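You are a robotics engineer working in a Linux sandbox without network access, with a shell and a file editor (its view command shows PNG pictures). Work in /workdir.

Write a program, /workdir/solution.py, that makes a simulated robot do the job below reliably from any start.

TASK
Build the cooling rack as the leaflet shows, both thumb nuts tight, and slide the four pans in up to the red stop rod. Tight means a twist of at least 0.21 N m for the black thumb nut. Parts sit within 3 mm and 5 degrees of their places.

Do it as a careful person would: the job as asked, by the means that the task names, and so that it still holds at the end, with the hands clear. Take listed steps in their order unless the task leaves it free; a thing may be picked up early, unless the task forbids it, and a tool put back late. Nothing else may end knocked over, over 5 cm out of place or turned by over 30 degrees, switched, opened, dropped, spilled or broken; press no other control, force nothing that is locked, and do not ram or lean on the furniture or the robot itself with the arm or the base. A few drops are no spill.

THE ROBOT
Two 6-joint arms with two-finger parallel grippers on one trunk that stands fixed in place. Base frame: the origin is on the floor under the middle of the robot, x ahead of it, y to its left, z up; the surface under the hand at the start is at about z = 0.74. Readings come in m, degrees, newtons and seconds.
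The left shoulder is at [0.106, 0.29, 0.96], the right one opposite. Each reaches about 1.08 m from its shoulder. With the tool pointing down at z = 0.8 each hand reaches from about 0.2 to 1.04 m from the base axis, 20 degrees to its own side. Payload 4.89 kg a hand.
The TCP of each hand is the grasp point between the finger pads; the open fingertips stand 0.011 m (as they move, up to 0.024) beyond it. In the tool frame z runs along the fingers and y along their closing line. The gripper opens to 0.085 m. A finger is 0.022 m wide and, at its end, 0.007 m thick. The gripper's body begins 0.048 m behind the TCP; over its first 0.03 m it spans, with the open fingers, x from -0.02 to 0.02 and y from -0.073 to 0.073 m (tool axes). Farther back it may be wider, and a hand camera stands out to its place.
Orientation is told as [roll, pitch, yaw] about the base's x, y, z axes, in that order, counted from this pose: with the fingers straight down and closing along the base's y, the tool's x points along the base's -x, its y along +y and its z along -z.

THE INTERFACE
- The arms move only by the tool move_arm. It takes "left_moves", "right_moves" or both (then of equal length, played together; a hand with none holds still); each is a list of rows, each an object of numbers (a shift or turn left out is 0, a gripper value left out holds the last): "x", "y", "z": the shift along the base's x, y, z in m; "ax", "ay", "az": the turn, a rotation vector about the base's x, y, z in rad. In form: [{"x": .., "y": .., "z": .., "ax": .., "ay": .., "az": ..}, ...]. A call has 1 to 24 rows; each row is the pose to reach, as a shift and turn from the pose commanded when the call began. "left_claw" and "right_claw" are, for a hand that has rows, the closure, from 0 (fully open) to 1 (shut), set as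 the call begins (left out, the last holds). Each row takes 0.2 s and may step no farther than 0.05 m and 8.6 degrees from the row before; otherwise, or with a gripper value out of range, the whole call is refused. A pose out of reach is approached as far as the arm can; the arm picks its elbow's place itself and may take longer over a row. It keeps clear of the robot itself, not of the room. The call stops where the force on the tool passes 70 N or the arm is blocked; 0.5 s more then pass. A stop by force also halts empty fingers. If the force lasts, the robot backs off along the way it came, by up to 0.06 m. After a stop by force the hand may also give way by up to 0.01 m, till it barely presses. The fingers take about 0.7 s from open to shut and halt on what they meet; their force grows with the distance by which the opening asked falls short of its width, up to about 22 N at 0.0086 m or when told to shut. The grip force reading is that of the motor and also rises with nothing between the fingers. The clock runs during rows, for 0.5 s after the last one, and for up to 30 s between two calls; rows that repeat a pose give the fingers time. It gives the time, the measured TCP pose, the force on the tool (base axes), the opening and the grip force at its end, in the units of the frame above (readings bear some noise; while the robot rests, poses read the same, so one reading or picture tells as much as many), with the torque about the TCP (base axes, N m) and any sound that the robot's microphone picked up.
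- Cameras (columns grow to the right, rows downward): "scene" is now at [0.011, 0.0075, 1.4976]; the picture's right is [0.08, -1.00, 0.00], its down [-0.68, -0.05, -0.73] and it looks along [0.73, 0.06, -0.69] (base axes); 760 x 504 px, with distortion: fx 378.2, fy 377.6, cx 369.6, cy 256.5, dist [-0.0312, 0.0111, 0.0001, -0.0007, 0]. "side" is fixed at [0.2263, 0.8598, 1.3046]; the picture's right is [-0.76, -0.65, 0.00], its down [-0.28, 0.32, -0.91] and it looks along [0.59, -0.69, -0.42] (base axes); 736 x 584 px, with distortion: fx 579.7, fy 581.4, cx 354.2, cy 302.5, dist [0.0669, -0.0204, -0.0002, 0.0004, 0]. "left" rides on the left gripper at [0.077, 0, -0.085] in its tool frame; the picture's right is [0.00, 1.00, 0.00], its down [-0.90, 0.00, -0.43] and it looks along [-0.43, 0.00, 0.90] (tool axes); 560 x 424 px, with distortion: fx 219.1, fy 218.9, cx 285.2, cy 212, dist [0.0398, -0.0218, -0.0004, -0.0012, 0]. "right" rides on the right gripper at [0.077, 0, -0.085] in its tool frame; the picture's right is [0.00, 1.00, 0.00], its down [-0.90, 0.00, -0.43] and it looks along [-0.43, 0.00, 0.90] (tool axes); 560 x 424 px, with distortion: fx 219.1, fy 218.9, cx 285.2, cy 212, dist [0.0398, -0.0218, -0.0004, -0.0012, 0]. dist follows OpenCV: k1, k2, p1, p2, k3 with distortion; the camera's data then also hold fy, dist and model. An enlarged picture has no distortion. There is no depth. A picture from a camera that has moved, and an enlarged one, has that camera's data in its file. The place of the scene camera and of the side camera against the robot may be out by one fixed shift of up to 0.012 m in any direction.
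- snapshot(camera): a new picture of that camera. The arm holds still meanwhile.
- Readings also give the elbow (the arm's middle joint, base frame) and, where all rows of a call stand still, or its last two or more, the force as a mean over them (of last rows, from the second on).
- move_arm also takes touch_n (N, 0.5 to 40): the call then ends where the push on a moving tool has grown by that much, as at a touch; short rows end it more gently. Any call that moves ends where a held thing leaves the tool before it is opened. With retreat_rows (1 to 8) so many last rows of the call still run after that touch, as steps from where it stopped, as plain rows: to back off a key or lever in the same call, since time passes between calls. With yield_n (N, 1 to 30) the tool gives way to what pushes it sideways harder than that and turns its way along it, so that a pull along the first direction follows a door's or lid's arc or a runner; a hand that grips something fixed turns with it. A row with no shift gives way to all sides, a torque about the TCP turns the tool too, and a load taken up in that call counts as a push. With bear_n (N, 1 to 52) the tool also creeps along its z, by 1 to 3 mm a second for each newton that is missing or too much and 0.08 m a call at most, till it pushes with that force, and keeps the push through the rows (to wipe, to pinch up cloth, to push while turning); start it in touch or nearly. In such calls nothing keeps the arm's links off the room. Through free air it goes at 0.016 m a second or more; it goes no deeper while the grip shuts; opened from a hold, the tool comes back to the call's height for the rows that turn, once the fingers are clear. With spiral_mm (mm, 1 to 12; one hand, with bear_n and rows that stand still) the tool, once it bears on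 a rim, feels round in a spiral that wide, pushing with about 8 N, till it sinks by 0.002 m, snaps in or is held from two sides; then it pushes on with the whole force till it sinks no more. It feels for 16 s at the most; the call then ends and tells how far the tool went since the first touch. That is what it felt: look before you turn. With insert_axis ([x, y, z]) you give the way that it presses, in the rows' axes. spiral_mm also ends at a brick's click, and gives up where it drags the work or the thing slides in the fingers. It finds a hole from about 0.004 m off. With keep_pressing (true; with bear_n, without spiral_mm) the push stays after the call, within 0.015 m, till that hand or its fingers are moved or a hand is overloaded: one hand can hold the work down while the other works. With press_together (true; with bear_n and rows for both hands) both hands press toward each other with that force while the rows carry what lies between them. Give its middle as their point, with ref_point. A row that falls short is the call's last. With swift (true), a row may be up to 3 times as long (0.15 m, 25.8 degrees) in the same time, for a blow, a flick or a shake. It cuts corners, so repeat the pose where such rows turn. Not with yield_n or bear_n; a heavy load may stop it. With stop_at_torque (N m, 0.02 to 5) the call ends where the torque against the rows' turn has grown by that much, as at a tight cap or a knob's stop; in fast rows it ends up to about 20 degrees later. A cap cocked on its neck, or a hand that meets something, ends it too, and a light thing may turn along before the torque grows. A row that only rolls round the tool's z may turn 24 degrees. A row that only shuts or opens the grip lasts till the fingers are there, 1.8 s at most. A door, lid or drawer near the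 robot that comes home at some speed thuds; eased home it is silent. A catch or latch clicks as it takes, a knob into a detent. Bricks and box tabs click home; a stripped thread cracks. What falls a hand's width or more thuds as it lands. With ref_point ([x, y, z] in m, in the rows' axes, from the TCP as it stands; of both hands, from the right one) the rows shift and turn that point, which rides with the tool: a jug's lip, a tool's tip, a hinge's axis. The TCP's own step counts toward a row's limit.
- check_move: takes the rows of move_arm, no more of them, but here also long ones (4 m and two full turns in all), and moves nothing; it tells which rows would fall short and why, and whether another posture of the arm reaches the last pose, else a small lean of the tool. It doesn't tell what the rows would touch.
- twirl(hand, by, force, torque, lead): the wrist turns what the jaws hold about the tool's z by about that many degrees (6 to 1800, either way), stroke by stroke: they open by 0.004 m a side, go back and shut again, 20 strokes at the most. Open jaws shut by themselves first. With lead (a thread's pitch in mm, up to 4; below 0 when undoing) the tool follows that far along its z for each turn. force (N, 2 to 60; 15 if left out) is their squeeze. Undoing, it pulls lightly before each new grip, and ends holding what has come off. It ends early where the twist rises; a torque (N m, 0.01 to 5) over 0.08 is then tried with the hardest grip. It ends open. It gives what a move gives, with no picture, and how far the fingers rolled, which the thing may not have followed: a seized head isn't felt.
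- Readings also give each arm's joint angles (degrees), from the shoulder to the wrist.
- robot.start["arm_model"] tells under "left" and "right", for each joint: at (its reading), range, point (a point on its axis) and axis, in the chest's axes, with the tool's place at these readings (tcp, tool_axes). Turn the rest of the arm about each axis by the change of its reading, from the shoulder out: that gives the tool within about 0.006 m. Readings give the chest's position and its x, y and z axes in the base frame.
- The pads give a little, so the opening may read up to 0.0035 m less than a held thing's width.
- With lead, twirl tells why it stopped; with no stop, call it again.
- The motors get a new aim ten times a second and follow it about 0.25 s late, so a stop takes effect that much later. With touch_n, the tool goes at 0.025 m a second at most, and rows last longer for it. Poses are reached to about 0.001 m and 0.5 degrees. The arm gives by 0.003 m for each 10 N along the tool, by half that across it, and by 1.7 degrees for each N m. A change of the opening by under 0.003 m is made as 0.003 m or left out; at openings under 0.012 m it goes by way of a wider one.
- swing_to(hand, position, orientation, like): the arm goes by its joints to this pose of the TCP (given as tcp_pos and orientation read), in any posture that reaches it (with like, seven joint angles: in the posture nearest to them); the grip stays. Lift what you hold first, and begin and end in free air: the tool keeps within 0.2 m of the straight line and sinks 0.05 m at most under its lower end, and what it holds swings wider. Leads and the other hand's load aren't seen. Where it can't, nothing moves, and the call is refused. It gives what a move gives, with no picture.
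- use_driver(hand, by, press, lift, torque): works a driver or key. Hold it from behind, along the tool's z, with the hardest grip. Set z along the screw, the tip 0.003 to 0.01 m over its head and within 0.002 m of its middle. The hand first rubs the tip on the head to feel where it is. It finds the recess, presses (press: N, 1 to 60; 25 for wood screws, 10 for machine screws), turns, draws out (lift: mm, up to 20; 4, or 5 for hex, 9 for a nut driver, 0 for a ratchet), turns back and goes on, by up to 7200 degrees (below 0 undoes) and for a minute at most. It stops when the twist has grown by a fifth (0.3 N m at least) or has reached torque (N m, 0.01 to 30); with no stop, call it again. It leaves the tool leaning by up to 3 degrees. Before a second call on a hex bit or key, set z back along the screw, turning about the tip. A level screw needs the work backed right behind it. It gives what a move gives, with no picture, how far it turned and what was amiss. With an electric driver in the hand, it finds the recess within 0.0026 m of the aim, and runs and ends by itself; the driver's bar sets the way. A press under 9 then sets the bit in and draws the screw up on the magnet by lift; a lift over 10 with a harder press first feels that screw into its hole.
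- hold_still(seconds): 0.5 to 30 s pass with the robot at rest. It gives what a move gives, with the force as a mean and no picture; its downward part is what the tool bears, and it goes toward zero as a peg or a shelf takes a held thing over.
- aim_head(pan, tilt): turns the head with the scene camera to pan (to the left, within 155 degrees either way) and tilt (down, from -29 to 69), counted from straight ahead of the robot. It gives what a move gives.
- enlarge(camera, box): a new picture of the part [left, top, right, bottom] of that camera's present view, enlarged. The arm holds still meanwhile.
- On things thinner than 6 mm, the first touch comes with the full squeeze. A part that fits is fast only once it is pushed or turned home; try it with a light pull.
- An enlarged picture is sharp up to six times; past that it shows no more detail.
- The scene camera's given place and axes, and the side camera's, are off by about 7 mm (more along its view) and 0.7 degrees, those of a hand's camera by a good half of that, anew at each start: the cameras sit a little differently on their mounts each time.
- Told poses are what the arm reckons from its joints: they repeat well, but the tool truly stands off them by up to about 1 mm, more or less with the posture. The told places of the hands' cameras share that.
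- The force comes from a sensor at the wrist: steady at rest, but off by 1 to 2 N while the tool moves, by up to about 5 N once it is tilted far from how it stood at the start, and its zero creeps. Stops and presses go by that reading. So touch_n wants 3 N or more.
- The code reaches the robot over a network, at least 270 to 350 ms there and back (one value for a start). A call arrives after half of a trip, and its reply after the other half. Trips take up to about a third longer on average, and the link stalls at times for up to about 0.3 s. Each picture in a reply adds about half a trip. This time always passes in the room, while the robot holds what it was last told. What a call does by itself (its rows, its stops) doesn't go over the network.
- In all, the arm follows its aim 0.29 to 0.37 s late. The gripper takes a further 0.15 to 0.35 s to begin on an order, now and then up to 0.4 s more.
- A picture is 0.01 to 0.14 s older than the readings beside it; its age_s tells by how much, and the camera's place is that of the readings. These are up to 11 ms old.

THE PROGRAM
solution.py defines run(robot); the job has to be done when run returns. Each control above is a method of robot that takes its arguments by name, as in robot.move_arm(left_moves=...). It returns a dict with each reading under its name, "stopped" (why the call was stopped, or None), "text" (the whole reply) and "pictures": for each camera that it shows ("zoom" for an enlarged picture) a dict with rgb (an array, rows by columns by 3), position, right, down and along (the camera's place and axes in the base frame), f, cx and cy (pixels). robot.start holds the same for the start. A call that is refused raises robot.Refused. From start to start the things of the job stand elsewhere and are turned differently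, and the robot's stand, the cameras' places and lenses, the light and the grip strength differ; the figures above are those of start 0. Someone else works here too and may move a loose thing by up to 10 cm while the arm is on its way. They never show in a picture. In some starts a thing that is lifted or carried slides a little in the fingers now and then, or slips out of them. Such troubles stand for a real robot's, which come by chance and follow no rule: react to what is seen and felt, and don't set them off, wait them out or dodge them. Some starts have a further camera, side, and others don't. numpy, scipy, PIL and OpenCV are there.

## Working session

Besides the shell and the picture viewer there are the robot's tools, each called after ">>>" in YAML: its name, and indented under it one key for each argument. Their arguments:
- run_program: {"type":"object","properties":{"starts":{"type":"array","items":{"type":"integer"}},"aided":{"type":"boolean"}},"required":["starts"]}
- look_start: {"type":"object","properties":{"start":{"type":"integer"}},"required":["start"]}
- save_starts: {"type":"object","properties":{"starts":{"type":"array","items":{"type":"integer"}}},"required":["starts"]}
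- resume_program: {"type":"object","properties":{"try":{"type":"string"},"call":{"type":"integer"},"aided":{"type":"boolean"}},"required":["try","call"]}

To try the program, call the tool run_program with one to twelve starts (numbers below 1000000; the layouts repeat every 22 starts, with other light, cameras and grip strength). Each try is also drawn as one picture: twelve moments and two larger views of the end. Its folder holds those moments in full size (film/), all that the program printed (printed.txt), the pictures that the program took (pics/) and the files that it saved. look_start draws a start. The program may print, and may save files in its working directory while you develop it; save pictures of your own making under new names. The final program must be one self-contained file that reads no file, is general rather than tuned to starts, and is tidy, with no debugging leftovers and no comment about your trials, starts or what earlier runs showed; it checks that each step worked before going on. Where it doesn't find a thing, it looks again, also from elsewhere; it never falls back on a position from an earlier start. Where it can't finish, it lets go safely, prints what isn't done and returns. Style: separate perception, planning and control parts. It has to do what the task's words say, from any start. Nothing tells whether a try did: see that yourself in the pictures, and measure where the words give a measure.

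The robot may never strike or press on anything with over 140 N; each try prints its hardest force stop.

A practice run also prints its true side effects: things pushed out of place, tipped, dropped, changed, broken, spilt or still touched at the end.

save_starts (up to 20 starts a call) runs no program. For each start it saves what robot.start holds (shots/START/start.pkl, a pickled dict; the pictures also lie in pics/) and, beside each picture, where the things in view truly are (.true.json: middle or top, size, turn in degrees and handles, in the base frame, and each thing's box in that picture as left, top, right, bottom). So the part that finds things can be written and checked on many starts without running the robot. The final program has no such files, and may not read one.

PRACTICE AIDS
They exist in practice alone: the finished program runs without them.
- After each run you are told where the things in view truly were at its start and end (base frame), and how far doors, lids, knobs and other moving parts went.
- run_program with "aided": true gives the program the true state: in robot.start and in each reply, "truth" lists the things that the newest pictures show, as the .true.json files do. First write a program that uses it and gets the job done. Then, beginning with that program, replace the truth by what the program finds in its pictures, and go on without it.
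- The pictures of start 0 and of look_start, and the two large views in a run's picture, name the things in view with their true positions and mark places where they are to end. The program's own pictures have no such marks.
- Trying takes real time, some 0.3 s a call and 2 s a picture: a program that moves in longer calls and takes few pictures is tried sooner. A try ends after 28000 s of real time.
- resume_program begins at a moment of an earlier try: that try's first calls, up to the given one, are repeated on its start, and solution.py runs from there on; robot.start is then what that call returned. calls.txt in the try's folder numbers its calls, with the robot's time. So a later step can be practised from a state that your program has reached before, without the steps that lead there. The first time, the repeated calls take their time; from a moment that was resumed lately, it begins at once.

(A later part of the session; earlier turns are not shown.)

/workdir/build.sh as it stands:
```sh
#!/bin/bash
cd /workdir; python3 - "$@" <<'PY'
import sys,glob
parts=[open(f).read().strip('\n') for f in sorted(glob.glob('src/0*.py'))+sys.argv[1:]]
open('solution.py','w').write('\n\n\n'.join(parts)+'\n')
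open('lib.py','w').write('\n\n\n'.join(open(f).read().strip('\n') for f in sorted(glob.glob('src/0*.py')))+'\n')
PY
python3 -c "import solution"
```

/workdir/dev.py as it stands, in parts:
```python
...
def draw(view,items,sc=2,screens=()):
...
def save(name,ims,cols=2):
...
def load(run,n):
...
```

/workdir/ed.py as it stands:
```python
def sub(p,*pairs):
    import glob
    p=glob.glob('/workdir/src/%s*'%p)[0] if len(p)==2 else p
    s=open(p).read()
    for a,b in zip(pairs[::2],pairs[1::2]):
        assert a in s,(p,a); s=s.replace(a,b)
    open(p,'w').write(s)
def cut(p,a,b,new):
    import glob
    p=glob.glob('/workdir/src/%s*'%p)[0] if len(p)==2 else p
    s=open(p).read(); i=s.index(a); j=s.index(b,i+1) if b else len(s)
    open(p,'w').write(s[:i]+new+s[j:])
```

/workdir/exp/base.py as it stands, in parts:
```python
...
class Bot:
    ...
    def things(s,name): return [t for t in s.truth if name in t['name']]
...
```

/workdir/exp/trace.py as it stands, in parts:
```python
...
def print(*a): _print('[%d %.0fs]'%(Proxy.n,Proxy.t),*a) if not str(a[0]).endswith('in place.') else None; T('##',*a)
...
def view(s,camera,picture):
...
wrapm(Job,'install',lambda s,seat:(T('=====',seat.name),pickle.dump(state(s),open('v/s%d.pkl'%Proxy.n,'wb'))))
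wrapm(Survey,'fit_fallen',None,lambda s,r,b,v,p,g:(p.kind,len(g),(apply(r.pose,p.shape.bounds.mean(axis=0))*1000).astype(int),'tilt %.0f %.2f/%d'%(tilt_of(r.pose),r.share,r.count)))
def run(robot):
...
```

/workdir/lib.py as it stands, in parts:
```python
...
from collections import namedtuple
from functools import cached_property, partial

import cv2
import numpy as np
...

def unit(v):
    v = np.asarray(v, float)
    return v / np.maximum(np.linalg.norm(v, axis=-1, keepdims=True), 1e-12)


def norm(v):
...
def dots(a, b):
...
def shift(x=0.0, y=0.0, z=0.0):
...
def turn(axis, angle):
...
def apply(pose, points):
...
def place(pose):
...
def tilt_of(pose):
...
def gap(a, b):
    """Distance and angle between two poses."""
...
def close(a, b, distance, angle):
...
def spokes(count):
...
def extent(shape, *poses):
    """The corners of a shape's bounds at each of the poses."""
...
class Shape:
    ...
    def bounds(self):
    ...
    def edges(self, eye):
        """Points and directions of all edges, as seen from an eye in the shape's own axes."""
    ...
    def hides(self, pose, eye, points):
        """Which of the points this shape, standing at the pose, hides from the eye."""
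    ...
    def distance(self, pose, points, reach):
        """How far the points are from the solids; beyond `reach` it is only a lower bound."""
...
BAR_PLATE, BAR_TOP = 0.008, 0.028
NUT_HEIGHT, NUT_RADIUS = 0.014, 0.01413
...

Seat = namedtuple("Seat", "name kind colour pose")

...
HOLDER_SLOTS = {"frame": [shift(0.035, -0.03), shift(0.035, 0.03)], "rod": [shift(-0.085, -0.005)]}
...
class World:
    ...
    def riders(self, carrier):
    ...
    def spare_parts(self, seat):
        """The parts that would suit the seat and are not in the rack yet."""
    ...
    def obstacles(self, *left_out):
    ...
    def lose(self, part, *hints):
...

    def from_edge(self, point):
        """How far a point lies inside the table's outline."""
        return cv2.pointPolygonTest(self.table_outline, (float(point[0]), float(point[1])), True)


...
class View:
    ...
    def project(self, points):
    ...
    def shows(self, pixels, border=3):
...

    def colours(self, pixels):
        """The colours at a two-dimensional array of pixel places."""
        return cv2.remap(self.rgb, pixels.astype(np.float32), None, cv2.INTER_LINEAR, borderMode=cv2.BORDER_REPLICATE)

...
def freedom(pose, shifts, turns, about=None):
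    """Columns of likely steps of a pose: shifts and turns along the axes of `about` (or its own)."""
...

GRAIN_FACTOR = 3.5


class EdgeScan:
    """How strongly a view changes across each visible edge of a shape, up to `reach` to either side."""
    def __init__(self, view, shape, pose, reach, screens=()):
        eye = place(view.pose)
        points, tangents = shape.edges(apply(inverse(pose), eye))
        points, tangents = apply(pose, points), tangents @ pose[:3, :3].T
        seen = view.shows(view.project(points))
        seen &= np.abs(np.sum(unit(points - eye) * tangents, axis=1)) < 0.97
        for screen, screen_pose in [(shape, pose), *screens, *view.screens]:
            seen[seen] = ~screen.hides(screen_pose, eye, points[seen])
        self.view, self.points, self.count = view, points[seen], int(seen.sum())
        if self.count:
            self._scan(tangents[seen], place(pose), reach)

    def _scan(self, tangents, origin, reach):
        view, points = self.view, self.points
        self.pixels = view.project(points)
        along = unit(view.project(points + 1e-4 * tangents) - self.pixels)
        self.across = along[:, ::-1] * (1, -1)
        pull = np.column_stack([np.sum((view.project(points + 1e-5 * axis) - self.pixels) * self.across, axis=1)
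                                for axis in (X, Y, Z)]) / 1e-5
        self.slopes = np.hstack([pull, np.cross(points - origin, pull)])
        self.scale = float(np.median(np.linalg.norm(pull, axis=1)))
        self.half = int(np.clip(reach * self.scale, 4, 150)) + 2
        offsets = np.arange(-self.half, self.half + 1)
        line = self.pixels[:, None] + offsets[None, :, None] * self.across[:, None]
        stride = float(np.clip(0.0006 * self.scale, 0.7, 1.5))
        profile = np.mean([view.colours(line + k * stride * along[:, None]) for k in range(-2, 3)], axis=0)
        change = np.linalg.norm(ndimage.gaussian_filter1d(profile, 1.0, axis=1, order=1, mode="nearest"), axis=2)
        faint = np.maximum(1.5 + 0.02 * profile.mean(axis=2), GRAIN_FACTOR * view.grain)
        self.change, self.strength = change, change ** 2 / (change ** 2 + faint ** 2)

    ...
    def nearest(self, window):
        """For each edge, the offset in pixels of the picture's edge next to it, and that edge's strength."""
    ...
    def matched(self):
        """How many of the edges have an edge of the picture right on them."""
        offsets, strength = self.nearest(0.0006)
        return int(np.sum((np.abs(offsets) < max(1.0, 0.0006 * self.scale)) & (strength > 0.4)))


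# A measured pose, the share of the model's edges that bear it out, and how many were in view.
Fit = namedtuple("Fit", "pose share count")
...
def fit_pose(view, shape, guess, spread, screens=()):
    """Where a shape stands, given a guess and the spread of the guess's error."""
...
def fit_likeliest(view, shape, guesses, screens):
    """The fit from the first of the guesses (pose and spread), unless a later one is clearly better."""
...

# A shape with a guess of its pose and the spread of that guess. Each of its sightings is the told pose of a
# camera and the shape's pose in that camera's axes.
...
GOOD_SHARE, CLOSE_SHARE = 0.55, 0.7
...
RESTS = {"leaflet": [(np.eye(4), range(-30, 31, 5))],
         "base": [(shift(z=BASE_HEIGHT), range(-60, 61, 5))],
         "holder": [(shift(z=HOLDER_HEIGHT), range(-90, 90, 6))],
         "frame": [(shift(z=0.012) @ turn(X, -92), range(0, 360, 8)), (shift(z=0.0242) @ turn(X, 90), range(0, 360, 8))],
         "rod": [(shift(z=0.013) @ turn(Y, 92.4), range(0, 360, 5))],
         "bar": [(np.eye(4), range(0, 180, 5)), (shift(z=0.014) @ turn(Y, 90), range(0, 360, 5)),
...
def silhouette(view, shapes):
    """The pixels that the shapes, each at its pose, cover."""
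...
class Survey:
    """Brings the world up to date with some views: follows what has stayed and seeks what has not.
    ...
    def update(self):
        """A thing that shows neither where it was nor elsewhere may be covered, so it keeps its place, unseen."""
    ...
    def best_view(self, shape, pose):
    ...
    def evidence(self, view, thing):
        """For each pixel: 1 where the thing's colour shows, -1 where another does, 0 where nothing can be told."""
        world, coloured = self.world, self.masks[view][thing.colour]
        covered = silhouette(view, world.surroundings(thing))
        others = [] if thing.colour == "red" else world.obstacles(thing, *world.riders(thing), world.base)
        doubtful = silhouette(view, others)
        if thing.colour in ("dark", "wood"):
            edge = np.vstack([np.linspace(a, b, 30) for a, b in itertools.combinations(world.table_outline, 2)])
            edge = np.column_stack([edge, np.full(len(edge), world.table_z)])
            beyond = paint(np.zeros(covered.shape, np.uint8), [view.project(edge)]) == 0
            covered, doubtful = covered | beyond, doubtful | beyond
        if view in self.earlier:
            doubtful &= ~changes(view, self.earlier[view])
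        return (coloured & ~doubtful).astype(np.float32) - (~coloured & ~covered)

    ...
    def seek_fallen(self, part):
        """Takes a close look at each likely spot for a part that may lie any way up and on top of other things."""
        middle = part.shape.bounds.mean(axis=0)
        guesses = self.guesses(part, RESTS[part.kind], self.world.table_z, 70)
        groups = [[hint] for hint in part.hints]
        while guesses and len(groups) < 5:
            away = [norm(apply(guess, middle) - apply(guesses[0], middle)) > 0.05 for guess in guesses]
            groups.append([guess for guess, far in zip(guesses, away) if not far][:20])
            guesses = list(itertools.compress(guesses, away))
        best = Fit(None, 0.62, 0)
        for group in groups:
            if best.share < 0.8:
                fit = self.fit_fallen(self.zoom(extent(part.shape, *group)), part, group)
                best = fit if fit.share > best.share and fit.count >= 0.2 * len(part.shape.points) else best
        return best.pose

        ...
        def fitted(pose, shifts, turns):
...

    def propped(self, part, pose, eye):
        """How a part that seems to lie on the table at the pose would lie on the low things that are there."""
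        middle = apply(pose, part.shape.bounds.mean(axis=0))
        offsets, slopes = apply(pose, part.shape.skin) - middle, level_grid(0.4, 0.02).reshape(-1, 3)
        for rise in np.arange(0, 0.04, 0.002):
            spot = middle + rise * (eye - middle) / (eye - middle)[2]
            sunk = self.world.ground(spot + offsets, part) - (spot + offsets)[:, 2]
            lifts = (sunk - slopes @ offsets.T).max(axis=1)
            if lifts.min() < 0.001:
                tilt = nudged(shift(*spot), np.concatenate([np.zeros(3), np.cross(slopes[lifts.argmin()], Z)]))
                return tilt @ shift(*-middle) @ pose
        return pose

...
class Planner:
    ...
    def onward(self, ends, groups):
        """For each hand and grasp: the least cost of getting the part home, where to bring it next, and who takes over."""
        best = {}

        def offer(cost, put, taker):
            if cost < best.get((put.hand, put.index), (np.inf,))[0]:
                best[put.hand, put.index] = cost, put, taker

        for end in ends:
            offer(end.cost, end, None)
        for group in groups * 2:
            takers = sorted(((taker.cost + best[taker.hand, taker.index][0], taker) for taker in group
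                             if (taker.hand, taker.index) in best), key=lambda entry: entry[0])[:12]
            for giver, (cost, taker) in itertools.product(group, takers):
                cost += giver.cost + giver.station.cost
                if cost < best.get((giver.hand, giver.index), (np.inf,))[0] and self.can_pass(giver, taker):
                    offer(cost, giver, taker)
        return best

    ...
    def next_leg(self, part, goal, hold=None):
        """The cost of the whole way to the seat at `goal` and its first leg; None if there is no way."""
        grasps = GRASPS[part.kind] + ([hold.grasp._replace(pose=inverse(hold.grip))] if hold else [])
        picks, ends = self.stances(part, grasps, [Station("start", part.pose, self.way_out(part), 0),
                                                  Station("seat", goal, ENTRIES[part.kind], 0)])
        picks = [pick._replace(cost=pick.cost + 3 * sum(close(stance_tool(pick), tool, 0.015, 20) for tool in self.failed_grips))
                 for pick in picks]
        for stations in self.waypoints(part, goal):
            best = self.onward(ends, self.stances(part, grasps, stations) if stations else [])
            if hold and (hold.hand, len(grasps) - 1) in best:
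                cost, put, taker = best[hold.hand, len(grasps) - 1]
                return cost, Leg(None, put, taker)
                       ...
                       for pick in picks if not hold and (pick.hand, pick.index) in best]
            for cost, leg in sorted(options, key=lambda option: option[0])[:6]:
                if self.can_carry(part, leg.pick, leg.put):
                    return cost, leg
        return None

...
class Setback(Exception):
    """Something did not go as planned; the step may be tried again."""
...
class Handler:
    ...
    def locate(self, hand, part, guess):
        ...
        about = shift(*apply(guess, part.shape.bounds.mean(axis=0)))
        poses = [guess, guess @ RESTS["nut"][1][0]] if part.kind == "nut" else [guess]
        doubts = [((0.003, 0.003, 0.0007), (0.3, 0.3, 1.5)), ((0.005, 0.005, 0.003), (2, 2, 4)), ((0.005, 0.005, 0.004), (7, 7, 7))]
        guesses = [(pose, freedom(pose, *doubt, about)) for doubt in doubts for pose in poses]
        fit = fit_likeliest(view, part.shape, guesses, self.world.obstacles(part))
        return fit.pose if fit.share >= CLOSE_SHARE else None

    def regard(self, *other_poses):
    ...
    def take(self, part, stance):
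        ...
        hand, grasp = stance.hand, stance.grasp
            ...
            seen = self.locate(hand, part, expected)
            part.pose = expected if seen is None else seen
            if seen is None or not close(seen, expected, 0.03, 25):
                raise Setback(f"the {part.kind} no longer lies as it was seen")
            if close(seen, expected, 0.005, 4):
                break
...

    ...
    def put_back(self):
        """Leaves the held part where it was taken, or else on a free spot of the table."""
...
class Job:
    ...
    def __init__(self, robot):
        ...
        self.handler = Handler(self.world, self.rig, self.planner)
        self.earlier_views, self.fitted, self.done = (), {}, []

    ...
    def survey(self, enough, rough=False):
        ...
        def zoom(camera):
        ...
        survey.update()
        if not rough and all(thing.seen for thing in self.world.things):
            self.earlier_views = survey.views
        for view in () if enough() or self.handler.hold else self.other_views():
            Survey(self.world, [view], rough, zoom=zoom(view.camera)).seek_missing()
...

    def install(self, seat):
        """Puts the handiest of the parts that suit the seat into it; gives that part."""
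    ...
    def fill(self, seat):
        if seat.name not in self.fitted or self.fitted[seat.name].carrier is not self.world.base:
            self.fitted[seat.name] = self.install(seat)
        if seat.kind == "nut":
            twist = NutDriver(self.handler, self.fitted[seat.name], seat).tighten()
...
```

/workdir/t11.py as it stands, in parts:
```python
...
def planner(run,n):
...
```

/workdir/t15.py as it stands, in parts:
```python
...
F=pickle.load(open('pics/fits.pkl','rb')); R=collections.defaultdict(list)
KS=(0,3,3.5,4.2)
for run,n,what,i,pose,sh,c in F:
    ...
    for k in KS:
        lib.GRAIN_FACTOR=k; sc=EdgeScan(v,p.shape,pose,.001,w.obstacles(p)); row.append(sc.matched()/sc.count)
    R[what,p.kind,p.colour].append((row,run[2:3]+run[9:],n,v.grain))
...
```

```bash
cd /workdir && python3 - <<'E'
from ed import *
sub('03','''        profile = np.mean([view.colours(line + k * stride * along[:, None]) for k in range(-2, 3)], axis=0)
''','''        strips = np.array([view.colours(line + k * stride * along[:, None]) for k in range(-2, 3)])
        profile = strips.mean(axis=0)
        lengthwise = np.tensordot(np.arange(-2, 3, dtype=np.float32) / (10 * stride), strips, 1)
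        self.slant = np.linalg.norm(ndimage.gaussian_filter1d(lengthwise, 1.0, axis=1), axis=2)
''','''        offsets, strength = self.nearest(0.0006)
        return int(np.sum((np.abs(offsets) < max(1.0, 0.0006 * self.scale)) & (strength > 0.4)))''',
'''        offsets, strength = self.nearest(0.0006)
        at = np.arange(self.count), np.rint(offsets).astype(int) + self.half
        parallel = self.slant[at] < SLANT * self.change[at] + self.view.grain
        return int(np.sum((np.abs(offsets) < max(1.0, 0.0006 * self.scale)) & (strength > 0.4) & parallel))''','GRAIN_FACTOR = 3.5','GRAIN_FACTOR = 3\nSLANT = 0.3')
sub('t15.py','KS=(0,3,3.5,4.2)','KS=(9,.45,.3,.2)','GRAIN_FACTOR','SLANT')
E
./build.sh exp/trace.py; python3 t15.py
```

```text
('locate', 'bar', 'wood') 20 med [0.91 0.88 0.86 0.82] worst 613:98 g0.6 0.87>0.80 59:98 g0.6 0.90>0.82 57:102 g0.5 0.90>0.83
('locate', 'frame', 'dark') 48 med [0.94 0.86 0.84 0.79] worst 615:61 g1.3 0.83>0.75 52:52 g0.8 0.92>0.77 55:61 g1.1 0.85>0.78
('locate', 'nut', 'dark') 50 med [0.94 0.92 0.9  0.79] worst 613:162 g0.4 0.86>0.72 511:134 g0.5 0.82>0.75 614:155 g0.8 0.84>0.75
('locate', 'pan', 'dark') 20 med [0.97 0.96 0.96 0.96] worst 510:326 g0.8 0.81>0.81 53:304 g0.8 0.90>0.89 54:388 g1.1 0.94>0.94
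('locate', 'pan', 'pale') 14 med [0.98 0.98 0.97 0.96] worst 57:371 g1.0 0.95>0.94 56:308 g1.1 0.96>0.94 56:343 g1.0 0.95>0.94
('locate', 'rod', 'red') 17 med [0.96 0.9  0.86 0.82] worst 510:81 g0.6 0.84>0.75 617:79 g0.6 0.92>0.83 52:80 g0.7 0.92>0.83
('misfit', 'bar', 'wood') 15 med [0.92 0.83 0.76 0.67] worst 612:127 g1.1 0.87>0.69 57:114 g0.9 0.92>0.72 510:118 g1.1 0.92>0.72
('misfit', 'frame', 'dark') 32 med [0.93 0.87 0.83 0.78] worst 510:76 g1.3 0.87>0.77 59:74 g1.0 0.88>0.79 616:77 g1.2 0.91>0.80
('misfit', 'nut', 'dark') 44 med [0.97 0.96 0.93 0.83] worst 617:276 g1.1 0.90>0.81 617:244 g0.9 0.93>0.81 617:308 g1.1 0.93>0.82
('misfit', 'pan', 'dark') 15 med [0.86 0.84 0.82 0.81] worst 59:393 g0.8 0.68>0.63 54:401 g1.1 0.71>0.66 510:338 g0.8 0.82>0.76
('misfit', 'pan', 'pale') 16 med [0.9  0.85 0.83 0.8 ] worst 56:320 g0.9 0.85>0.76 510:355 g0.8 0.86>0.77 53:342 g0.9 0.85>0.77
('misfit', 'rod', 'red') 16 med [0.93 0.85 0.84 0.81] worst 511:93 g0.9 0.87>0.76 57:96 g1.3 0.89>0.78 54:92 g0.7 0.88>0.79
('regard', 'bar', 'wood') 36 med [0.94 0.88 0.83 0.77] worst 56:104 g0.9 0.91>0.70 59:105 g0.9 0.93>0.71 615:124 g1.1 0.78>0.72
('regard', 'frame', 'dark') 102 med [0.86 0.79 0.75 0.69] worst 615:59 g1.3 0.60>0.50 57:41 g1.2 0.69>0.58 57:70 g0.8 0.76>0.66
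('regard', 'nut', 'dark') 105 med [0.88 0.81 0.8  0.77] worst 511:290 g0.6 0.60>0.36 511:241 g0.6 0.63>0.38 511:265 g0.6 0.71>0.44
('regard', 'pan', 'dark') 36 med [0.97 0.96 0.96 0.95] worst 56:332 g0.9 0.92>0.90 55:348 g0.9 0.95>0.92 510:298 g0.9 0.96>0.92
('regard', 'pan', 'pale') 28 med [0.99 0.99 0.98 0.98] worst 510:315 g1.2 0.94>0.94 510:312 g1.0 0.95>0.94 56:346 g0.8 0.96>0.95
('regard', 'rod', 'red') 34 med [0.95 0.91 0.87 0.82] worst 54:86 g0.7 0.90>0.79 615:92 g1.1 0.91>0.82 58:88 g1.1 0.92>0.83
178 [0.78 0.76 0.76 0.75]
205 [0.72 0.72 0.72 0.72]
207 [0.59 0.59 0.59 0.59]
216 [0.68 0.68 0.68 0.68]
198 [0.74 0.73 0.72 0.72]
```

```bash
cd /workdir && python3 - <<'E'
from dev import *
ims=[]
for n in (178,205):
    v,w,s=load('016_start12',n); p=[q for q in w.parts if q.kind=='nut' and q.carrier is None][0]
    f=fit_pose(v,p.shape,p.pose,freedom(p.pose,[.005]*3,[5]*3),w.obstacles(p)); sc=EdgeScan(v,p.shape,f.pose,.001,w.obstacles(p))
    off,st=sc.nearest(.0006); print(f[1:],sc.scale,sc.half,v.grain,np.percentile(sc.change,[10,50,90]),np.percentile(st,[10,50,90]))
    ims.append(draw(v,[(p.shape,f.pose)],1.4,w.obstacles(p)))
save('pics/a.png',ims)
E
```

```text
(0.7604166666666666, 96) 6518.363407500449 8 0.7985050678253174 [ 0.34  1.67 18.29] [0.48 0.99 0.99]
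(0.719626168224299, 107) 6659.843253361873 8 1.0584406852722168 [ 0.43  2.27 21.56] [0.16 0.99 0.99]
```

View /workdir/pics/a.png

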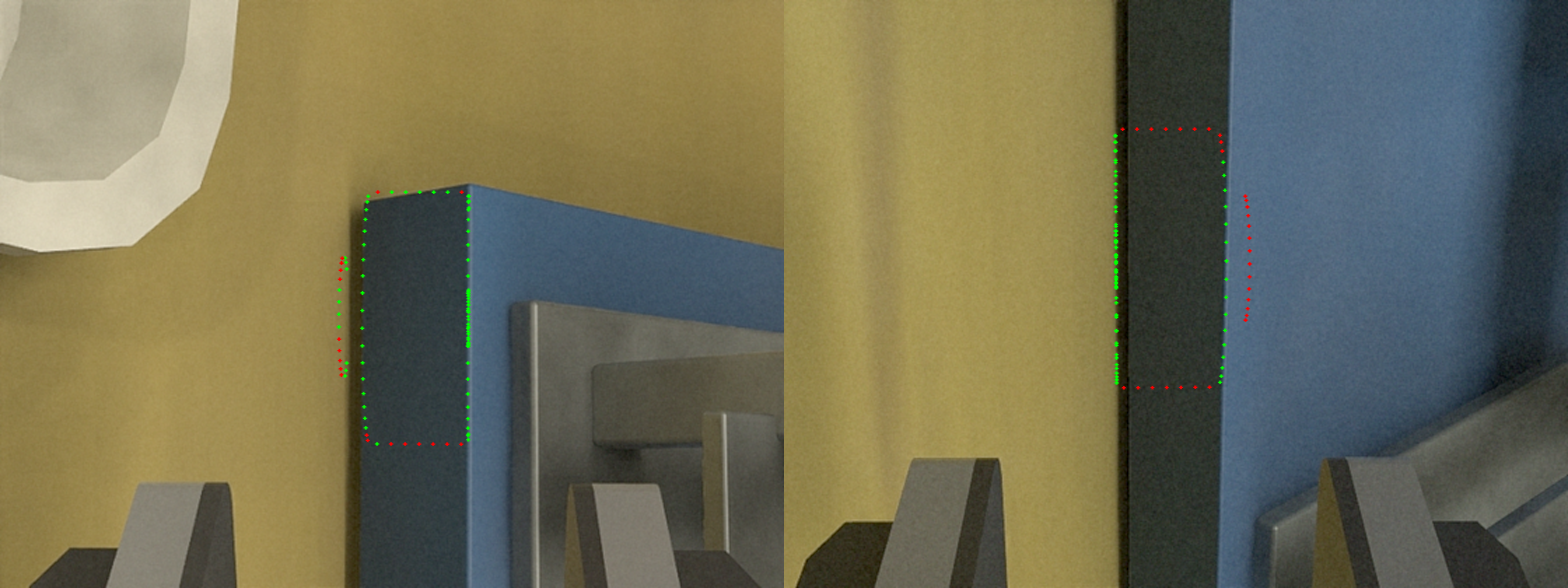

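```bash
cd /workdir; python3 - <<'E'
from ed import *
sub('03','''        strips = np.array([view.colours(line + k * stride * along[:, None]) for k in range(-2, 3)])
        profile = strips.mean(axis=0)
        lengthwise = np.tensordot(np.arange(-2, 3, dtype=np.float32) / (10 * stride), strips, 1)
        self.slant = np.linalg.norm(ndimage.gaussian_filter1d(lengthwise, 1.0, axis=1), axis=2)
''','''        profile = np.mean([view.colours(line + k * stride * along[:, None]) for k in range(-2, 3)], axis=0)
''','''        at = np.arange(self.count), np.rint(offsets).astype(int) + self.half
        parallel = self.slant[at] < SLANT * self.change[at] + self.view.grain
''','',' & parallel))','))','GRAIN_FACTOR = 3\nSLANT = 0.3\n\n\n','','GRAIN_FACTOR * view.grain','2.7 * view.grain',
'''# A shape with a guess of its pose''','''def roughness(view, points, screens):
    """How sharply the brightness changes, as a share for each millimetre, among points on one face."""
    eye, pixels = place(view.pose), view.project(points)
    seen = view.shows(pixels)
    for screen, pose in [*screens, *view.screens]:
        seen &= ~screen.hides(pose, eye, points)
    if seen.mean() < 0.8:
        return None
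    per_mm = 0.001 * view.focal[0] / norm(points[0] - eye)
    logs = np.log(cv2.GaussianBlur(view.rgb.mean(axis=2), (0, 0), max(1.0, 0.4 * per_mm)) + 4)
    columns, rows = np.rint(pixels[seen]).astype(int).T
    return float(np.percentile(np.hypot(*np.gradient(logs))[rows, columns], 88) * per_mm)


# A shape with a guess of its pose''')
sub('01','''Seat = namedtuple''','''# The nut's and the bar's bodies look alike both ways up, but one face is plain while the other bears a boss or a
# handle. For each: the flip that swaps the faces, the plain face's normal, and points on it.
PLAIN_FACES = {"nut": (shift(z=NUT_HEIGHT + 0.003) @ turn(Y, 180), Z,
                       np.vstack([radius * spokes(36) for radius in np.arange(0.0055, 0.0106, 0.0005)]) + NUT_HEIGHT * Z),
               "bar": (shift(z=BAR_PLATE) @ turn(Y, 180), -Z,
                       np.array([(x, y, 0) for x in np.linspace(-0.011, 0.011, 23) for y in np.linspace(-0.06, 0.06, 31)]))}

Seat = namedtuple''')
E
./build.sh exp/trace.py; cat > t15.py <<'E'
from dev import *
import collections
F=pickle.load(open('pics/fits.pkl','rb')); R=collections.defaultdict(list)
def test(v,w,p,pose):
    flip,nrm,pts=PLAIN_FACES[p.kind]
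    fac=lambda q:float(unit(place(v.pose)-apply(q,pts.mean(axis=0)))@q[:3,:3]@nrm)
    q=max((pose,pose@flip),key=fac); return roughness(v,apply(q,pts),w.obstacles(p)),fac(q)
for run,n,what,i,pose,sh,c in F:
    if sh<0.6 or (run=='016_start12' and n>165) or i not in (6,7,8): continue
    v,w,s=load(run,n); p=w.things[i]; r,f=test(v,w,p,pose)
    if r is not None: R[what,p.kind].append((r,f,run[2:3]+run[9:],n))
for k,r in R.items():
    r.sort(); print(k,len(r),' '.join(('%.2f(%.1f %s:%d)'%x if (x[0]>0.035)==(k[1]=='nut') else '.') for x in r), '%.2f %.2f'%(r[0][0],r[-1][0]))
for run,n,m in [('17',160,168),('17',188,190),('14',181,184),('13',160,162),('13',180,182),('13',200,202),('15',168,170),('14',136,150),('16',113,114),('17',145,154),('17',174,182)]:
    run='016_start'+run
    try: v,_,_=load(run,n)
    except: continue
    m=min(int(f.split('/')[-1][:-4]) for f in glob.glob('runs/%s/v/[0-9]*.pkl'%run) if int(f.split('/')[-1][:-4])>n); _,w,_=load(run,m)
    p=min([p for p in w.parts[3:6] if p.pose is not None],key=lambda p:norm(v.project(p.middle)-v.size/2)); print(run,n,p.kind,test(v,w,p,p.pose))
E
python3 t15.py
```

```text
('locate', 'bar') 20 . . . . . . . . . . . . . . . . . . . . 0.09 0.16
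('regard', 'bar') 36 . . . . . . . . . . . . . . . . . . . . . . . . . . . . . . . . . . . . 0.08 0.46
('misfit', 'bar') 15 . . . . . . . . . . . . . . . 0.15 0.23
('locate', 'nut') 50 . . . . . . . 0.04(0.8 52:117) 0.04(0.7 55:189) 0.04(0.7 58:205) 0.04(0.8 612:132) 0.05(0.8 56:115) 0.05(0.8 59:116) 0.05(0.8 614:122) 0.05(0.8 617:133) 0.06(0.8 617:147) 0.06(0.8 613:147) 0.06(0.7 615:139) 0.06(0.8 612:150) 0.07(0.7 54:116) 0.07(0.8 613:131) 0.08(0.7 55:117) 0.08(0.8 511:124) 0.08(0.7 614:138) 0.08(0.7 58:118) 0.08(0.7 615:155) 0.08(0.7 510:123) 0.09(0.8 615:170) 0.09(0.8 617:190) 0.09(0.8 617:176) 0.10(0.7 57:119) 0.11(0.7 54:185) 0.11(0.8 617:162) 0.41(0.9 614:184) 0.46(0.9 617:207) 0.47(0.8 613:162) 0.53(0.8 613:182) 0.55(0.7 617:212) 0.66(0.7 511:134) 0.73(0.7 617:249) 0.76(0.6 617:229) 0.76(0.7 617:281) 0.78(0.7 617:313) 0.90(0.7 617:297) 0.90(0.7 617:265) 1.08(0.4 613:187) 1.08(0.4 613:202) 1.13(0.4 613:167) 1.31(0.3 614:169) 1.36(0.4 614:155) 0.01 1.36
('regard', 'nut') 80 . 0.04(0.6 612:157) 0.04(0.6 54:123) 0.04(0.6 617:197) 0.05(0.6 615:176) 0.06(0.6 53:123) 0.06(0.6 615:180) 0.07(0.6 614:145) 0.08(0.6 613:134) 0.08(0.6 57:122) 0.10(0.6 55:120) 0.10(0.6 615:173) 0.10(0.5 59:221) 0.11(0.4 56:218) 0.11(0.5 59:217) 0.11(0.6 511:127) 0.11(0.5 57:198) 0.11(0.6 59:119) 0.11(0.4 613:218) 0.11(0.6 614:141) 0.11(0.5 53:195) 0.11(0.5 57:200) 0.12(0.6 612:153) 0.12(0.4 56:214) 0.12(0.5 57:194) 0.12(0.5 53:199) 0.12(0.6 615:142) 0.12(0.5 57:204) 0.12(0.5 510:200) 0.12(0.5 53:191) 0.12(0.5 55:192) 0.13(0.6 52:120) 0.13(0.6 56:118) 0.13(0.5 55:196) 0.14(0.6 58:121) 0.15(0.6 612:135) 0.15(0.6 53:120) 0.15(0.5 57:190) 0.16(0.6 56:121) 0.16(0.6 613:150) 0.17(0.6 615:158) 0.17(0.6 617:179) 0.17(0.5 510:196) 0.17(0.6 614:125) 0.18(0.5 54:188) 0.19(0.6 55:123) 0.19(0.6 510:129) 0.19(0.6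 617:193) 0.19(0.5 58:208) 0.19(0.6 59:122) 0.20(0.6 617:165) 0.20(0.6 617:150) 0.20(0.6 54:119) 0.20(0.6 54:192) 0.21(0.6 57:125) 0.21(0.6 617:136) 0.22(0.6 510:126) 0.22(0.6 58:124) 0.23(0.6 52:123) 0.45(0.5 617:215) 0.64(0.6 511:137) 0.80(0.6 617:237) 0.83(0.5 617:284) 0.83(0.5 617:252) 0.84(0.5 617:232) 0.87(0.5 617:316) 0.89(0.2 613:208) 0.95(0.5 617:287) 0.96(0.5 617:319) 0.97(0.5 617:255) 0.98(0.5 617:239) 0.99(0.5 617:235) 1.03(0.5 617:268) 1.05(0.5 617:300) 1.07(0.5 617:303) 1.17(0.5 617:271) 1.20(0.5 617:219) 1.39(0.2 613:205) 1.50(0.2 613:170) 1.54(0.2 613:190) 0.03 1.54
('misfit', 'nut') 44 . . . . . . . . . . . . . . . . . . . . . . . . 0.04(0.6 510:205) 0.04(0.7 55:128) 0.04(0.9 55:184) 0.04(0.7 55:201) 0.04(0.9 58:200) 0.04(0.7 55:290) 0.04(0.7 53:204) 0.05(0.7 54:197) 0.05(0.9 53:183) 0.06(0.9 510:188) 0.06(0.7 57:303) 0.07(0.9 54:180) 0.07(0.9 57:182) 0.68(0.7 617:244) 0.68(0.7 617:260) 0.71(0.7 617:324) 0.71(0.7 617:292) 0.81(0.7 617:308) 0.82(0.7 617:224) 0.86(0.7 617:276) 0.01 0.86
016_start17 160 nut (0.6085697792963638, 0.6615058869743069)
016_start17 188 nut (0.020287794503364237, 0.5803429331316945)
016_start14 181 nut (0.7987894566666122, 0.6635471091801665)
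016_start13 160 nut (0.6144497905952776, 0.6151096772746457)
016_start13 180 nut (0.5911188556343152, 0.6307929696243484)
016_start13 200 nut (0.5944776552246395, 0.6436145026879119)
016_start15 168 nut (0.016520487499273914, 0.6012827344252959)
016_start14 136 nut (0.8543880461406103, 0.6624679740116944)
016_start16 113 bar (0.022330453999783777, 0.9944239910220686)
016_start17 145 nut (0.020299353881528776, 0.6629087088718325)
016_start17 174 nut (0.01865430611345822, 0.5797007107335095)
```

```bash
cd /workdir && python3 - <<'E'
from ed import *
cut('01',"# The nut's and the bar's bodies",'Seat = namedtuple','''# The bodies of the nut and the bar look alike both ways up, but one face is plain and the other bears a boss or a
# handle. `flip` swaps the faces; in a picture, the plain one is smoother than `roughest`.
PlainFace = namedtuple("PlainFace", "flip normal points roughest")
PLAIN_FACES = {
    "nut": PlainFace(shift(z=NUT_HEIGHT + 0.003) @ turn(Y, 180), Z,
                     np.vstack([radius * spokes(36) for radius in np.linspace(0.0055, 0.0105, 11)]) + NUT_HEIGHT * Z,
                     0.3),
    "bar": PlainFace(shift(z=BAR_PLATE) @ turn(Y, 180), -Z,
                     np.array([(x, y, 0) for x in np.linspace(-0.011, 0.011, 23) for y in np.linspace(-0.06, 0.06, 31)]),
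                     0.045)}

''')
cut('03','def roughness','# A shape with a guess','''def wrong_way_up(view, kind, pose, screens):
    """Whether the view shows a nut's or bar's plain face where the pose has the other one, or the reverse."""
    if kind not in PLAIN_FACES:
        return False
    face, eye = PLAIN_FACES[kind], place(view.pose)
    facing = unit(eye - place(pose)) @ pose[:3, :3] @ face.normal
    points = apply(pose if facing > 0 else pose @ face.flip, face.points)
    seen = view.sees(points, screens)
    if abs(facing) < 0.45 or seen.mean() < 0.8:
        return False
    per_mm = 0.001 * view.focal[0] / norm(points[0] - eye)
    logs = np.log(cv2.GaussianBlur(view.rgb.mean(axis=2), (0, 0), max(1.0, 0.4 * per_mm)) + 4)
    columns, rows = np.rint(view.project(points[seen])).astype(int).T
    roughness = np.percentile(np.hypot(*np.gradient(logs))[rows, columns], 88) * per_mm
    return (roughness < face.roughest) != (facing > 0)


''')
sub('03','''    def colours(self, pixels):''','''    def sees(self, points, screens):
        """Which of the points are in the picture and not hidden by the hands or the screens (shapes with poses)."""
        seen = self.shows(self.project(points))
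        for shape, pose in [*screens, *self.screens]:
            seen[seen] = ~shape.hides(pose, place(self.pose), points[seen])
        return seen

    def colours(self, pixels):''',
'''        seen = view.shows(view.project(points))
        seen &= np.abs(np.sum(unit(points - eye) * tangents, axis=1)) < 0.97
        for screen, screen_pose in [(shape, pose), *screens, *view.screens]:
            seen[seen] = ~screen.hides(screen_pose, eye, points[seen])
''','''        seen = view.sees(points, [(shape, pose), *screens]) & (np.abs(dots(unit(points - eye), tangents)) < 0.97)
''')
sub('01','''    def from_edge(self, point):''','''    def play_round(self, part, pose):
        """How far the part would be, at the pose, from the table and from everything else; below zero inside them."""
        points = apply(pose, part.shape.edges(X)[0])
        lowest = min(apply(pose, hull)[:, 2].min() for hull in part.shape.hulls)
        return min([lowest - self.table_z] + [shape.distance(at, points, 0.03).min() for shape, at in self.obstacles(part)])

    def from_edge(self, point):''')
sub('04','''        others = [] if thing.colour == "red" else world.obstacles(thing, *world.riders(thing), world.base)
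        doubtful = silhouette(view, others)
''','''        others = [] if thing.colour == "red" else world.obstacles(thing, *world.riders(thing), world.base)
        doubtful = covered.copy() if view in self.earlier else silhouette(view, others)
''')
cut('04','        best = Fit(None, 0.62, 0)','    def propped','''        signs = {view: cv2.dilate(self.evidence(view, part), np.ones((5, 5))) > 0 for view in self.views}
        most, best = 0.5, None
        for group in groups:
            if most < 0.7:
                merit, pose = self.fit_fallen(self.zoom(extent(part.shape, *group)), part, group, signs)
                most, best = (merit, pose) if merit > most else (most, best)
        return best

    def fit_fallen(self, view, part, guesses, signs):
        """The merit and the pose of the best fit: borne out by many edges and by the signs, and possible."""
        screens, middle = self.world.obstacles(part), part.shape.bounds.mean(axis=0)

        def rated(guess, shifts, turns):
            pose, share, count = fit_pose(view, part.shape, guess,
                                          freedom(guess, shifts, turns, shift(*apply(guess, middle))), screens)
            wide = self.best_view(part.shape, pose)
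            points = apply(pose, part.shape.points)
            columns, rows = wide.project(points[wide.sees(points, screens)]).astype(int).T
            backing = min(1.0, signs[wide][rows, columns].sum() / (0.6 * len(rows) + 1))
            play = self.world.play_round(part, pose)
            possible = np.interp(play, (-0.008, -0.003, 0.005, 0.02), (0.3, 1, 1, 0.6))
            possible *= 0.6 if wrong_way_up(view, part.kind, pose, screens) else 1
            return share * count / (count + 0.08 * len(points)) * backing * possible, pose

        propped = [self.propped(part, guess, place(view.pose)) for guess in guesses]
        guesses = guesses + [pose for pose, guess in zip(propped, guesses) if not close(pose, guess, 0.003, 2)]
        level = sorted((rated(guess, (0.005, 0.005, 0.001), (0.5, 0.5, 5)) for guess in guesses), key=first)
        leaning = []
        for fit in level[-8:] if level[-1][0] < 0.8 else []:
            for tilt in (12, 6, 2):
                fit = max(fit, rated(fit[1], (0.004, 0.004, 0.003), (tilt, tilt, tilt)), key=first)
            leaning.append(fit)
        for _, pose in sorted(leaning, key=first)[-3:]:
            for twin in [pose] + ([pose @ PLAIN_FACES[part.kind].flip] if part.kind in PLAIN_FACES else []):
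                leaning.append(rated(self.grounded(part, twin, place(view.pose)), (0.001,) * 3, (1, 1, 1)))
        return max([level[-1], *((merit - 0.04, pose) for merit, pose in leaning)], key=first)

    def grounded(self, part, pose, eye):
        """The pose moved along the line of sight, away from the eye, till the part touches something."""
        ray = unit(apply(pose, part.shape.bounds.mean(axis=0)) - eye)
        poses = (shift(*depth * ray) @ pose for depth in np.arange(-0.04, 0.04, 0.001))
        return next((moved for moved in poses if self.world.play_round(part, moved) < 0.0003), pose)

''')
sub('00','''def unit(v):''','''def first(pair):
    return pair[0]


def unit(v):''')
sub('07','''        poses = [guess, guess @ RESTS["nut"][1][0]] if part.kind == "nut" else [guess]
''','','''        guesses = [(pose, freedom(pose, *doubt, about)) for doubt in doubts for pose in poses]
        fit = fit_likeliest(view, part.shape, guesses, self.world.obstacles(part))
        return fit.pose if fit.share >= CLOSE_SHARE else None
''','''        screens = self.world.obstacles(part)
        for pose in [guess, guess @ RESTS["nut"][1][0]] if part.kind == "nut" else [guess]:
            fit = fit_likeliest(view, part.shape, [(pose, freedom(pose, *doubt, about)) for doubt in doubts], screens)
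            if fit.share >= CLOSE_SHARE and not (part.kind == "nut" and wrong_way_up(view, "nut", fit.pose, screens)):
                return fit.pose
        return None
''','''            part.pose = expected if seen is None else seen
            if seen is None or''','''            part.pose = expected if seen is None else seen
            if seen is None and part.carrier is None:
                self.world.lose(part, expected)
            if seen is None or''')
sub('exp/trace.py',"lambda s,r,b,v,p,g:(p.kind,len(g),(apply(r.pose,p.shape.bounds.mean(axis=0))*1000).astype(int),'tilt %.0f %.2f/%d'%(tilt_of(r.pose),r.share,r.count))","lambda s,r,b,v,p,g,sg:(p.kind,len(g),(apply(r[1],p.shape.bounds.mean(axis=0))*1000).astype(int),'tilt %.0f merit %.2f'%(tilt_of(r[1]),r[0]))")
E
grep -n "first" src/05* src/07* src/04* | grep -v '"""' | cut -c1-110 | head -30; cat t13.py | head -30
```

```text
src/05_planning.py:16:# A way to turn a nut: by one hand, from the first heading down to the last.
src/05_planning.py:17:Stroke = namedtuple("Stroke", "hand grasp first last")
src/05_planning.py:201:        first, last = place(start @ guide), place(goal @ guide)
src/05_planning.py:202:        scattered = (first, last) + np.random.default_rng(0).normal((-0.05, 0, 0.05), 0
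src/05_planning.py:203:        ways = [vias for group in (detours(first, last), scattered)
src/05_planning.py:204:                for vias in sorted(group, key=lambda vias: self.burden([first, *vias, l
src/07_skills.py:7:# How high above its seat a part first meets its holes or studs, and how high it comes to r
src/07_skills.py:90:        One picture tells distance poorly. So the first, taken before the part has moved, 
src/07_skills.py:334:        hand, grasp, first, last = self.stroke
src/07_skills.py:336:        self.heading = (first + last) / 2
src/07_skills.py:352:        hand, grasp, first, _ = self.stroke
src/07_skills.py:354:        headings = np.linspace(self.heading, first, 2 + int(abs(first - self.heading) / (
src/07_skills.py:356:        self.heading = first
src/04_finding.py:177:                first = half - play - len(weights) // 2
src/04_finding.py:178:                window = cells[first:len(cells) - first, first:len(cells) - first]
src/04_finding.py:242:        level = sorted((rated(guess, (0.005, 0.005, 0.001), (0.5, 0.5, 5)) for guess in 
src/04_finding.py:246:                fit = max(fit, rated(fit[1], (0.004, 0.004, 0.003), (tilt, tilt, tilt)),
src/04_finding.py:248:        for _, pose in sorted(leaning, key=first)[-3:]:
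src/04_finding.py:251:        return max([level[-1], *((merit - 0.04, pose) for merit, pose in leaning)], key=
from dev import *
v1,w,s=load('015_start8',213); v2,_,_=load('015_start8',214); e1,_,_=load('015_start8',202); e2,_,_=load('015_start8',203)
print([t.kind for t in w.things if t.pose is None]); t=time.time()
S=Survey(w,[v1,v2],False,[e1,e2],lambda p:v2); S.update(); print(time.time()-t,[(p.middle,tilt_of(p.pose)) for p in w.parts if p.kind=='nut' and p.pose is not None])
for n in (124,134):
    v,w,s=load('015_start11',n); p=min([p for p in w.parts if p.kind=='nut'],key=lambda p:norm(v.project(p.middle)-v.size/2))
    for g in (p.pose,p.pose@RESTS['nut'][1][0]): print(n,fit_pose(v,p.shape,g,freedom(g,(0.003, 0.003, 0.0007), (0.3, 0.3, 1.5)))[1:])
```

```bash
cd /workdir && python3 - <<'E'
from ed import *
sub('00','''def first(pair):
    return pair[0]


''','','from functools import cached_property, partial\n','from functools import cached_property, partial\nfrom operator import itemgetter\n')
sub('04','key=first','key=itemgetter(0)')
sub('05','key=lambda entry: entry[0]','key=itemgetter(0)','key=lambda option: option[0]','key=itemgetter(0)')
sub('08','''        self.earlier_views, self.fitted, self.done = (), {}, []''','''        self.earlier_views, self.chosen, self.done = (), {}, []''',
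'''        if not rough and all(thing.seen for thing in self.world.things):
            self.earlier_views = survey.views
''','')
cut('08','    def install(self, seat):','        if seat.kind == "nut":','''    def choose_part(self, seat, parts):
        """The part that was begun with if it can still be got at, or else the handiest."""
        def trouble(part):
            goal = self.world.base.pose @ seat.pose
            plan = self.planner.next_leg(part, goal) if len(parts) > 1 else None
            return (3 * gap(part.pose, goal)[0] + plan[0]) * (part is not self.chosen.get(seat.name)) if plan else np.inf

        return min(parts, key=trouble)

    def install(self, seat):
        world, handler = self.world, self.handler

        def found():
            return [part for part in world.spare_parts(seat) if part.seen]

        if handler.hold and handler.hold.part.kind not in HOLDER_SLOTS:
            with contextlib.suppress(Setback):
                handler.put_back()
        survey = self.survey(lambda: found() and all(thing.pose is not None for thing in world.parts))
        if not found():
            raise Setback(f"the {seat.name} is not found")
        if seat.name not in self.chosen:
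            self.earlier_views = survey.views
        self.chosen[seat.name] = handler.hold.part if handler.hold else self.choose_part(seat, found())
        handler.install(self.chosen[seat.name], seat)

    def fill(self, seat):
        if seat.name not in self.chosen or self.chosen[seat.name].carrier is not self.world.base:
            self.install(seat)
''')
sub('08','self.fitted[seat.name]','self.chosen[seat.name]')
E
./build.sh exp/trace.py; cat > t16.py <<'E'
from dev import *
import re,sys
def refind(run,n,step,verbose=True):
    have=sorted(int(f.split('/')[-1][:-4]) for f in glob.glob('runs/%s/v/[0-9]*.pkl'%run))
    after=[k for k in have if k>n]; e=[load(run,k)[0] for k in [k for k in have if k>step][:2]]
    while load(run,after[0])[0].camera!='scene': after.pop(0)
    v1,w,s=load(run,after[0]); v2=load(run,after[1])[0]; Z_=[]
    for k in after[2:]:
        v=load(run,k)[0]
        if v.camera!='scene' or v.focal[0]<1.2*v1.focal[0]: break
        Z_.append(v)
    def zoom(p): return max(Z_+[v1,v2],key=lambda v:v.shows(v.project(p)).mean()>0.9)
    lost=[p for p in w.parts if p.pose is None]; t=time.time(); log=[]
    S=Survey(w,[v1,v2],False,e,zoom); f=S.fit_fallen
    def ff(v,p,g,sg):
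        r=f(v,p,g,sg); log.append('%s t%.0f m%.2f'%((apply(r[1],p.shape.bounds.mean(axis=0))*1000).astype(int),tilt_of(r[1]),r[0])); return r
    S.fit_fallen=ff; S.update()
    if verbose: print(run[-7:],n,[p.kind for p in lost],'%.0fs'%(time.time()-t),*log,flush=True)
    return w,lost,s,zoom
def drops(runs):
    for r in sorted(glob.glob('runs/'+runs)):
        seat=None
        for l in open(r+'/trace.txt'):
            if '=====' in l and l.split('=====')[1]!=seat: seat=l.split('=====')[1]; step=int(l[1:].split()[0])
            if 'slipped out' in l: yield r[5:],int(l[1:].split()[0]),step
if __name__=='__main__':
    for d in drops(sys.argv[1]): refind(*d)
E
python3 t16.py '01[56]_*'
```

```text
start11 129 ['nut'] 3s [ 815 -443  746] t0 m0.76
_start4 376 ['pan'] 1s [ 703 -400  749] t0 m0.85
_start6 286 ['pan'] 1s [ 708 -196  749] t0 m0.85
_start8 211 ['nut'] 4s [ 900 -303  746] t0 m0.77
start12 107 ['bar'] 5s [ 637 -589  755] t119 m0.67 [ 631 -513  776] t74 m0.45
start12 141 ['nut'] 4s [ 761 -373  761] t90 m0.19
start13 107 ['bar'] 3s [ 762 -246  774] t1 m0.89
start13 140 ['nut'] 3s [1228    0  746] t0 m0.64
start13 156 ['nut'] 3s [ 830 -486  746] t180 m0.75
start13 176 ['nut'] 3s [ 790 -480  746] t180 m0.76
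start13 196 ['nut'] 3s [ 753 -487  746] t180 m0.76
start14 131 ['nut'] 2s [ 800 -260  746] t180 m0.80
start14 163 ['nut'] 2s [ 800 -261  746] t180 m0.82
start14 177 ['nut'] 2s [ 794 -269  746] t180 m0.84
start15 115 ['bar'] 1s [ 782 -545  753] t0 m0.88
start15 148 ['nut'] 4s [ 894 -240  753] t90 m0.67
start15 164 ['nut'] 3s [ 907 -336  748] t1 m0.82
start16 109 ['bar'] 5s [ 807 -368  760] t131 m0.82
start17 109 ['bar'] 4s [ 691 -423  766] t6 m0.82
start17 141 ['nut'] 2s [ 642 -532  746] t0 m0.83
start17 156 ['nut'] 3s [ 721 -433  746] t180 m0.79
start17 170 ['nut'] 3s [ 721 -433  746] t180 m0.78
start17 184 ['nut'] 3s [ 721 -433  746] t180 m0.79
```

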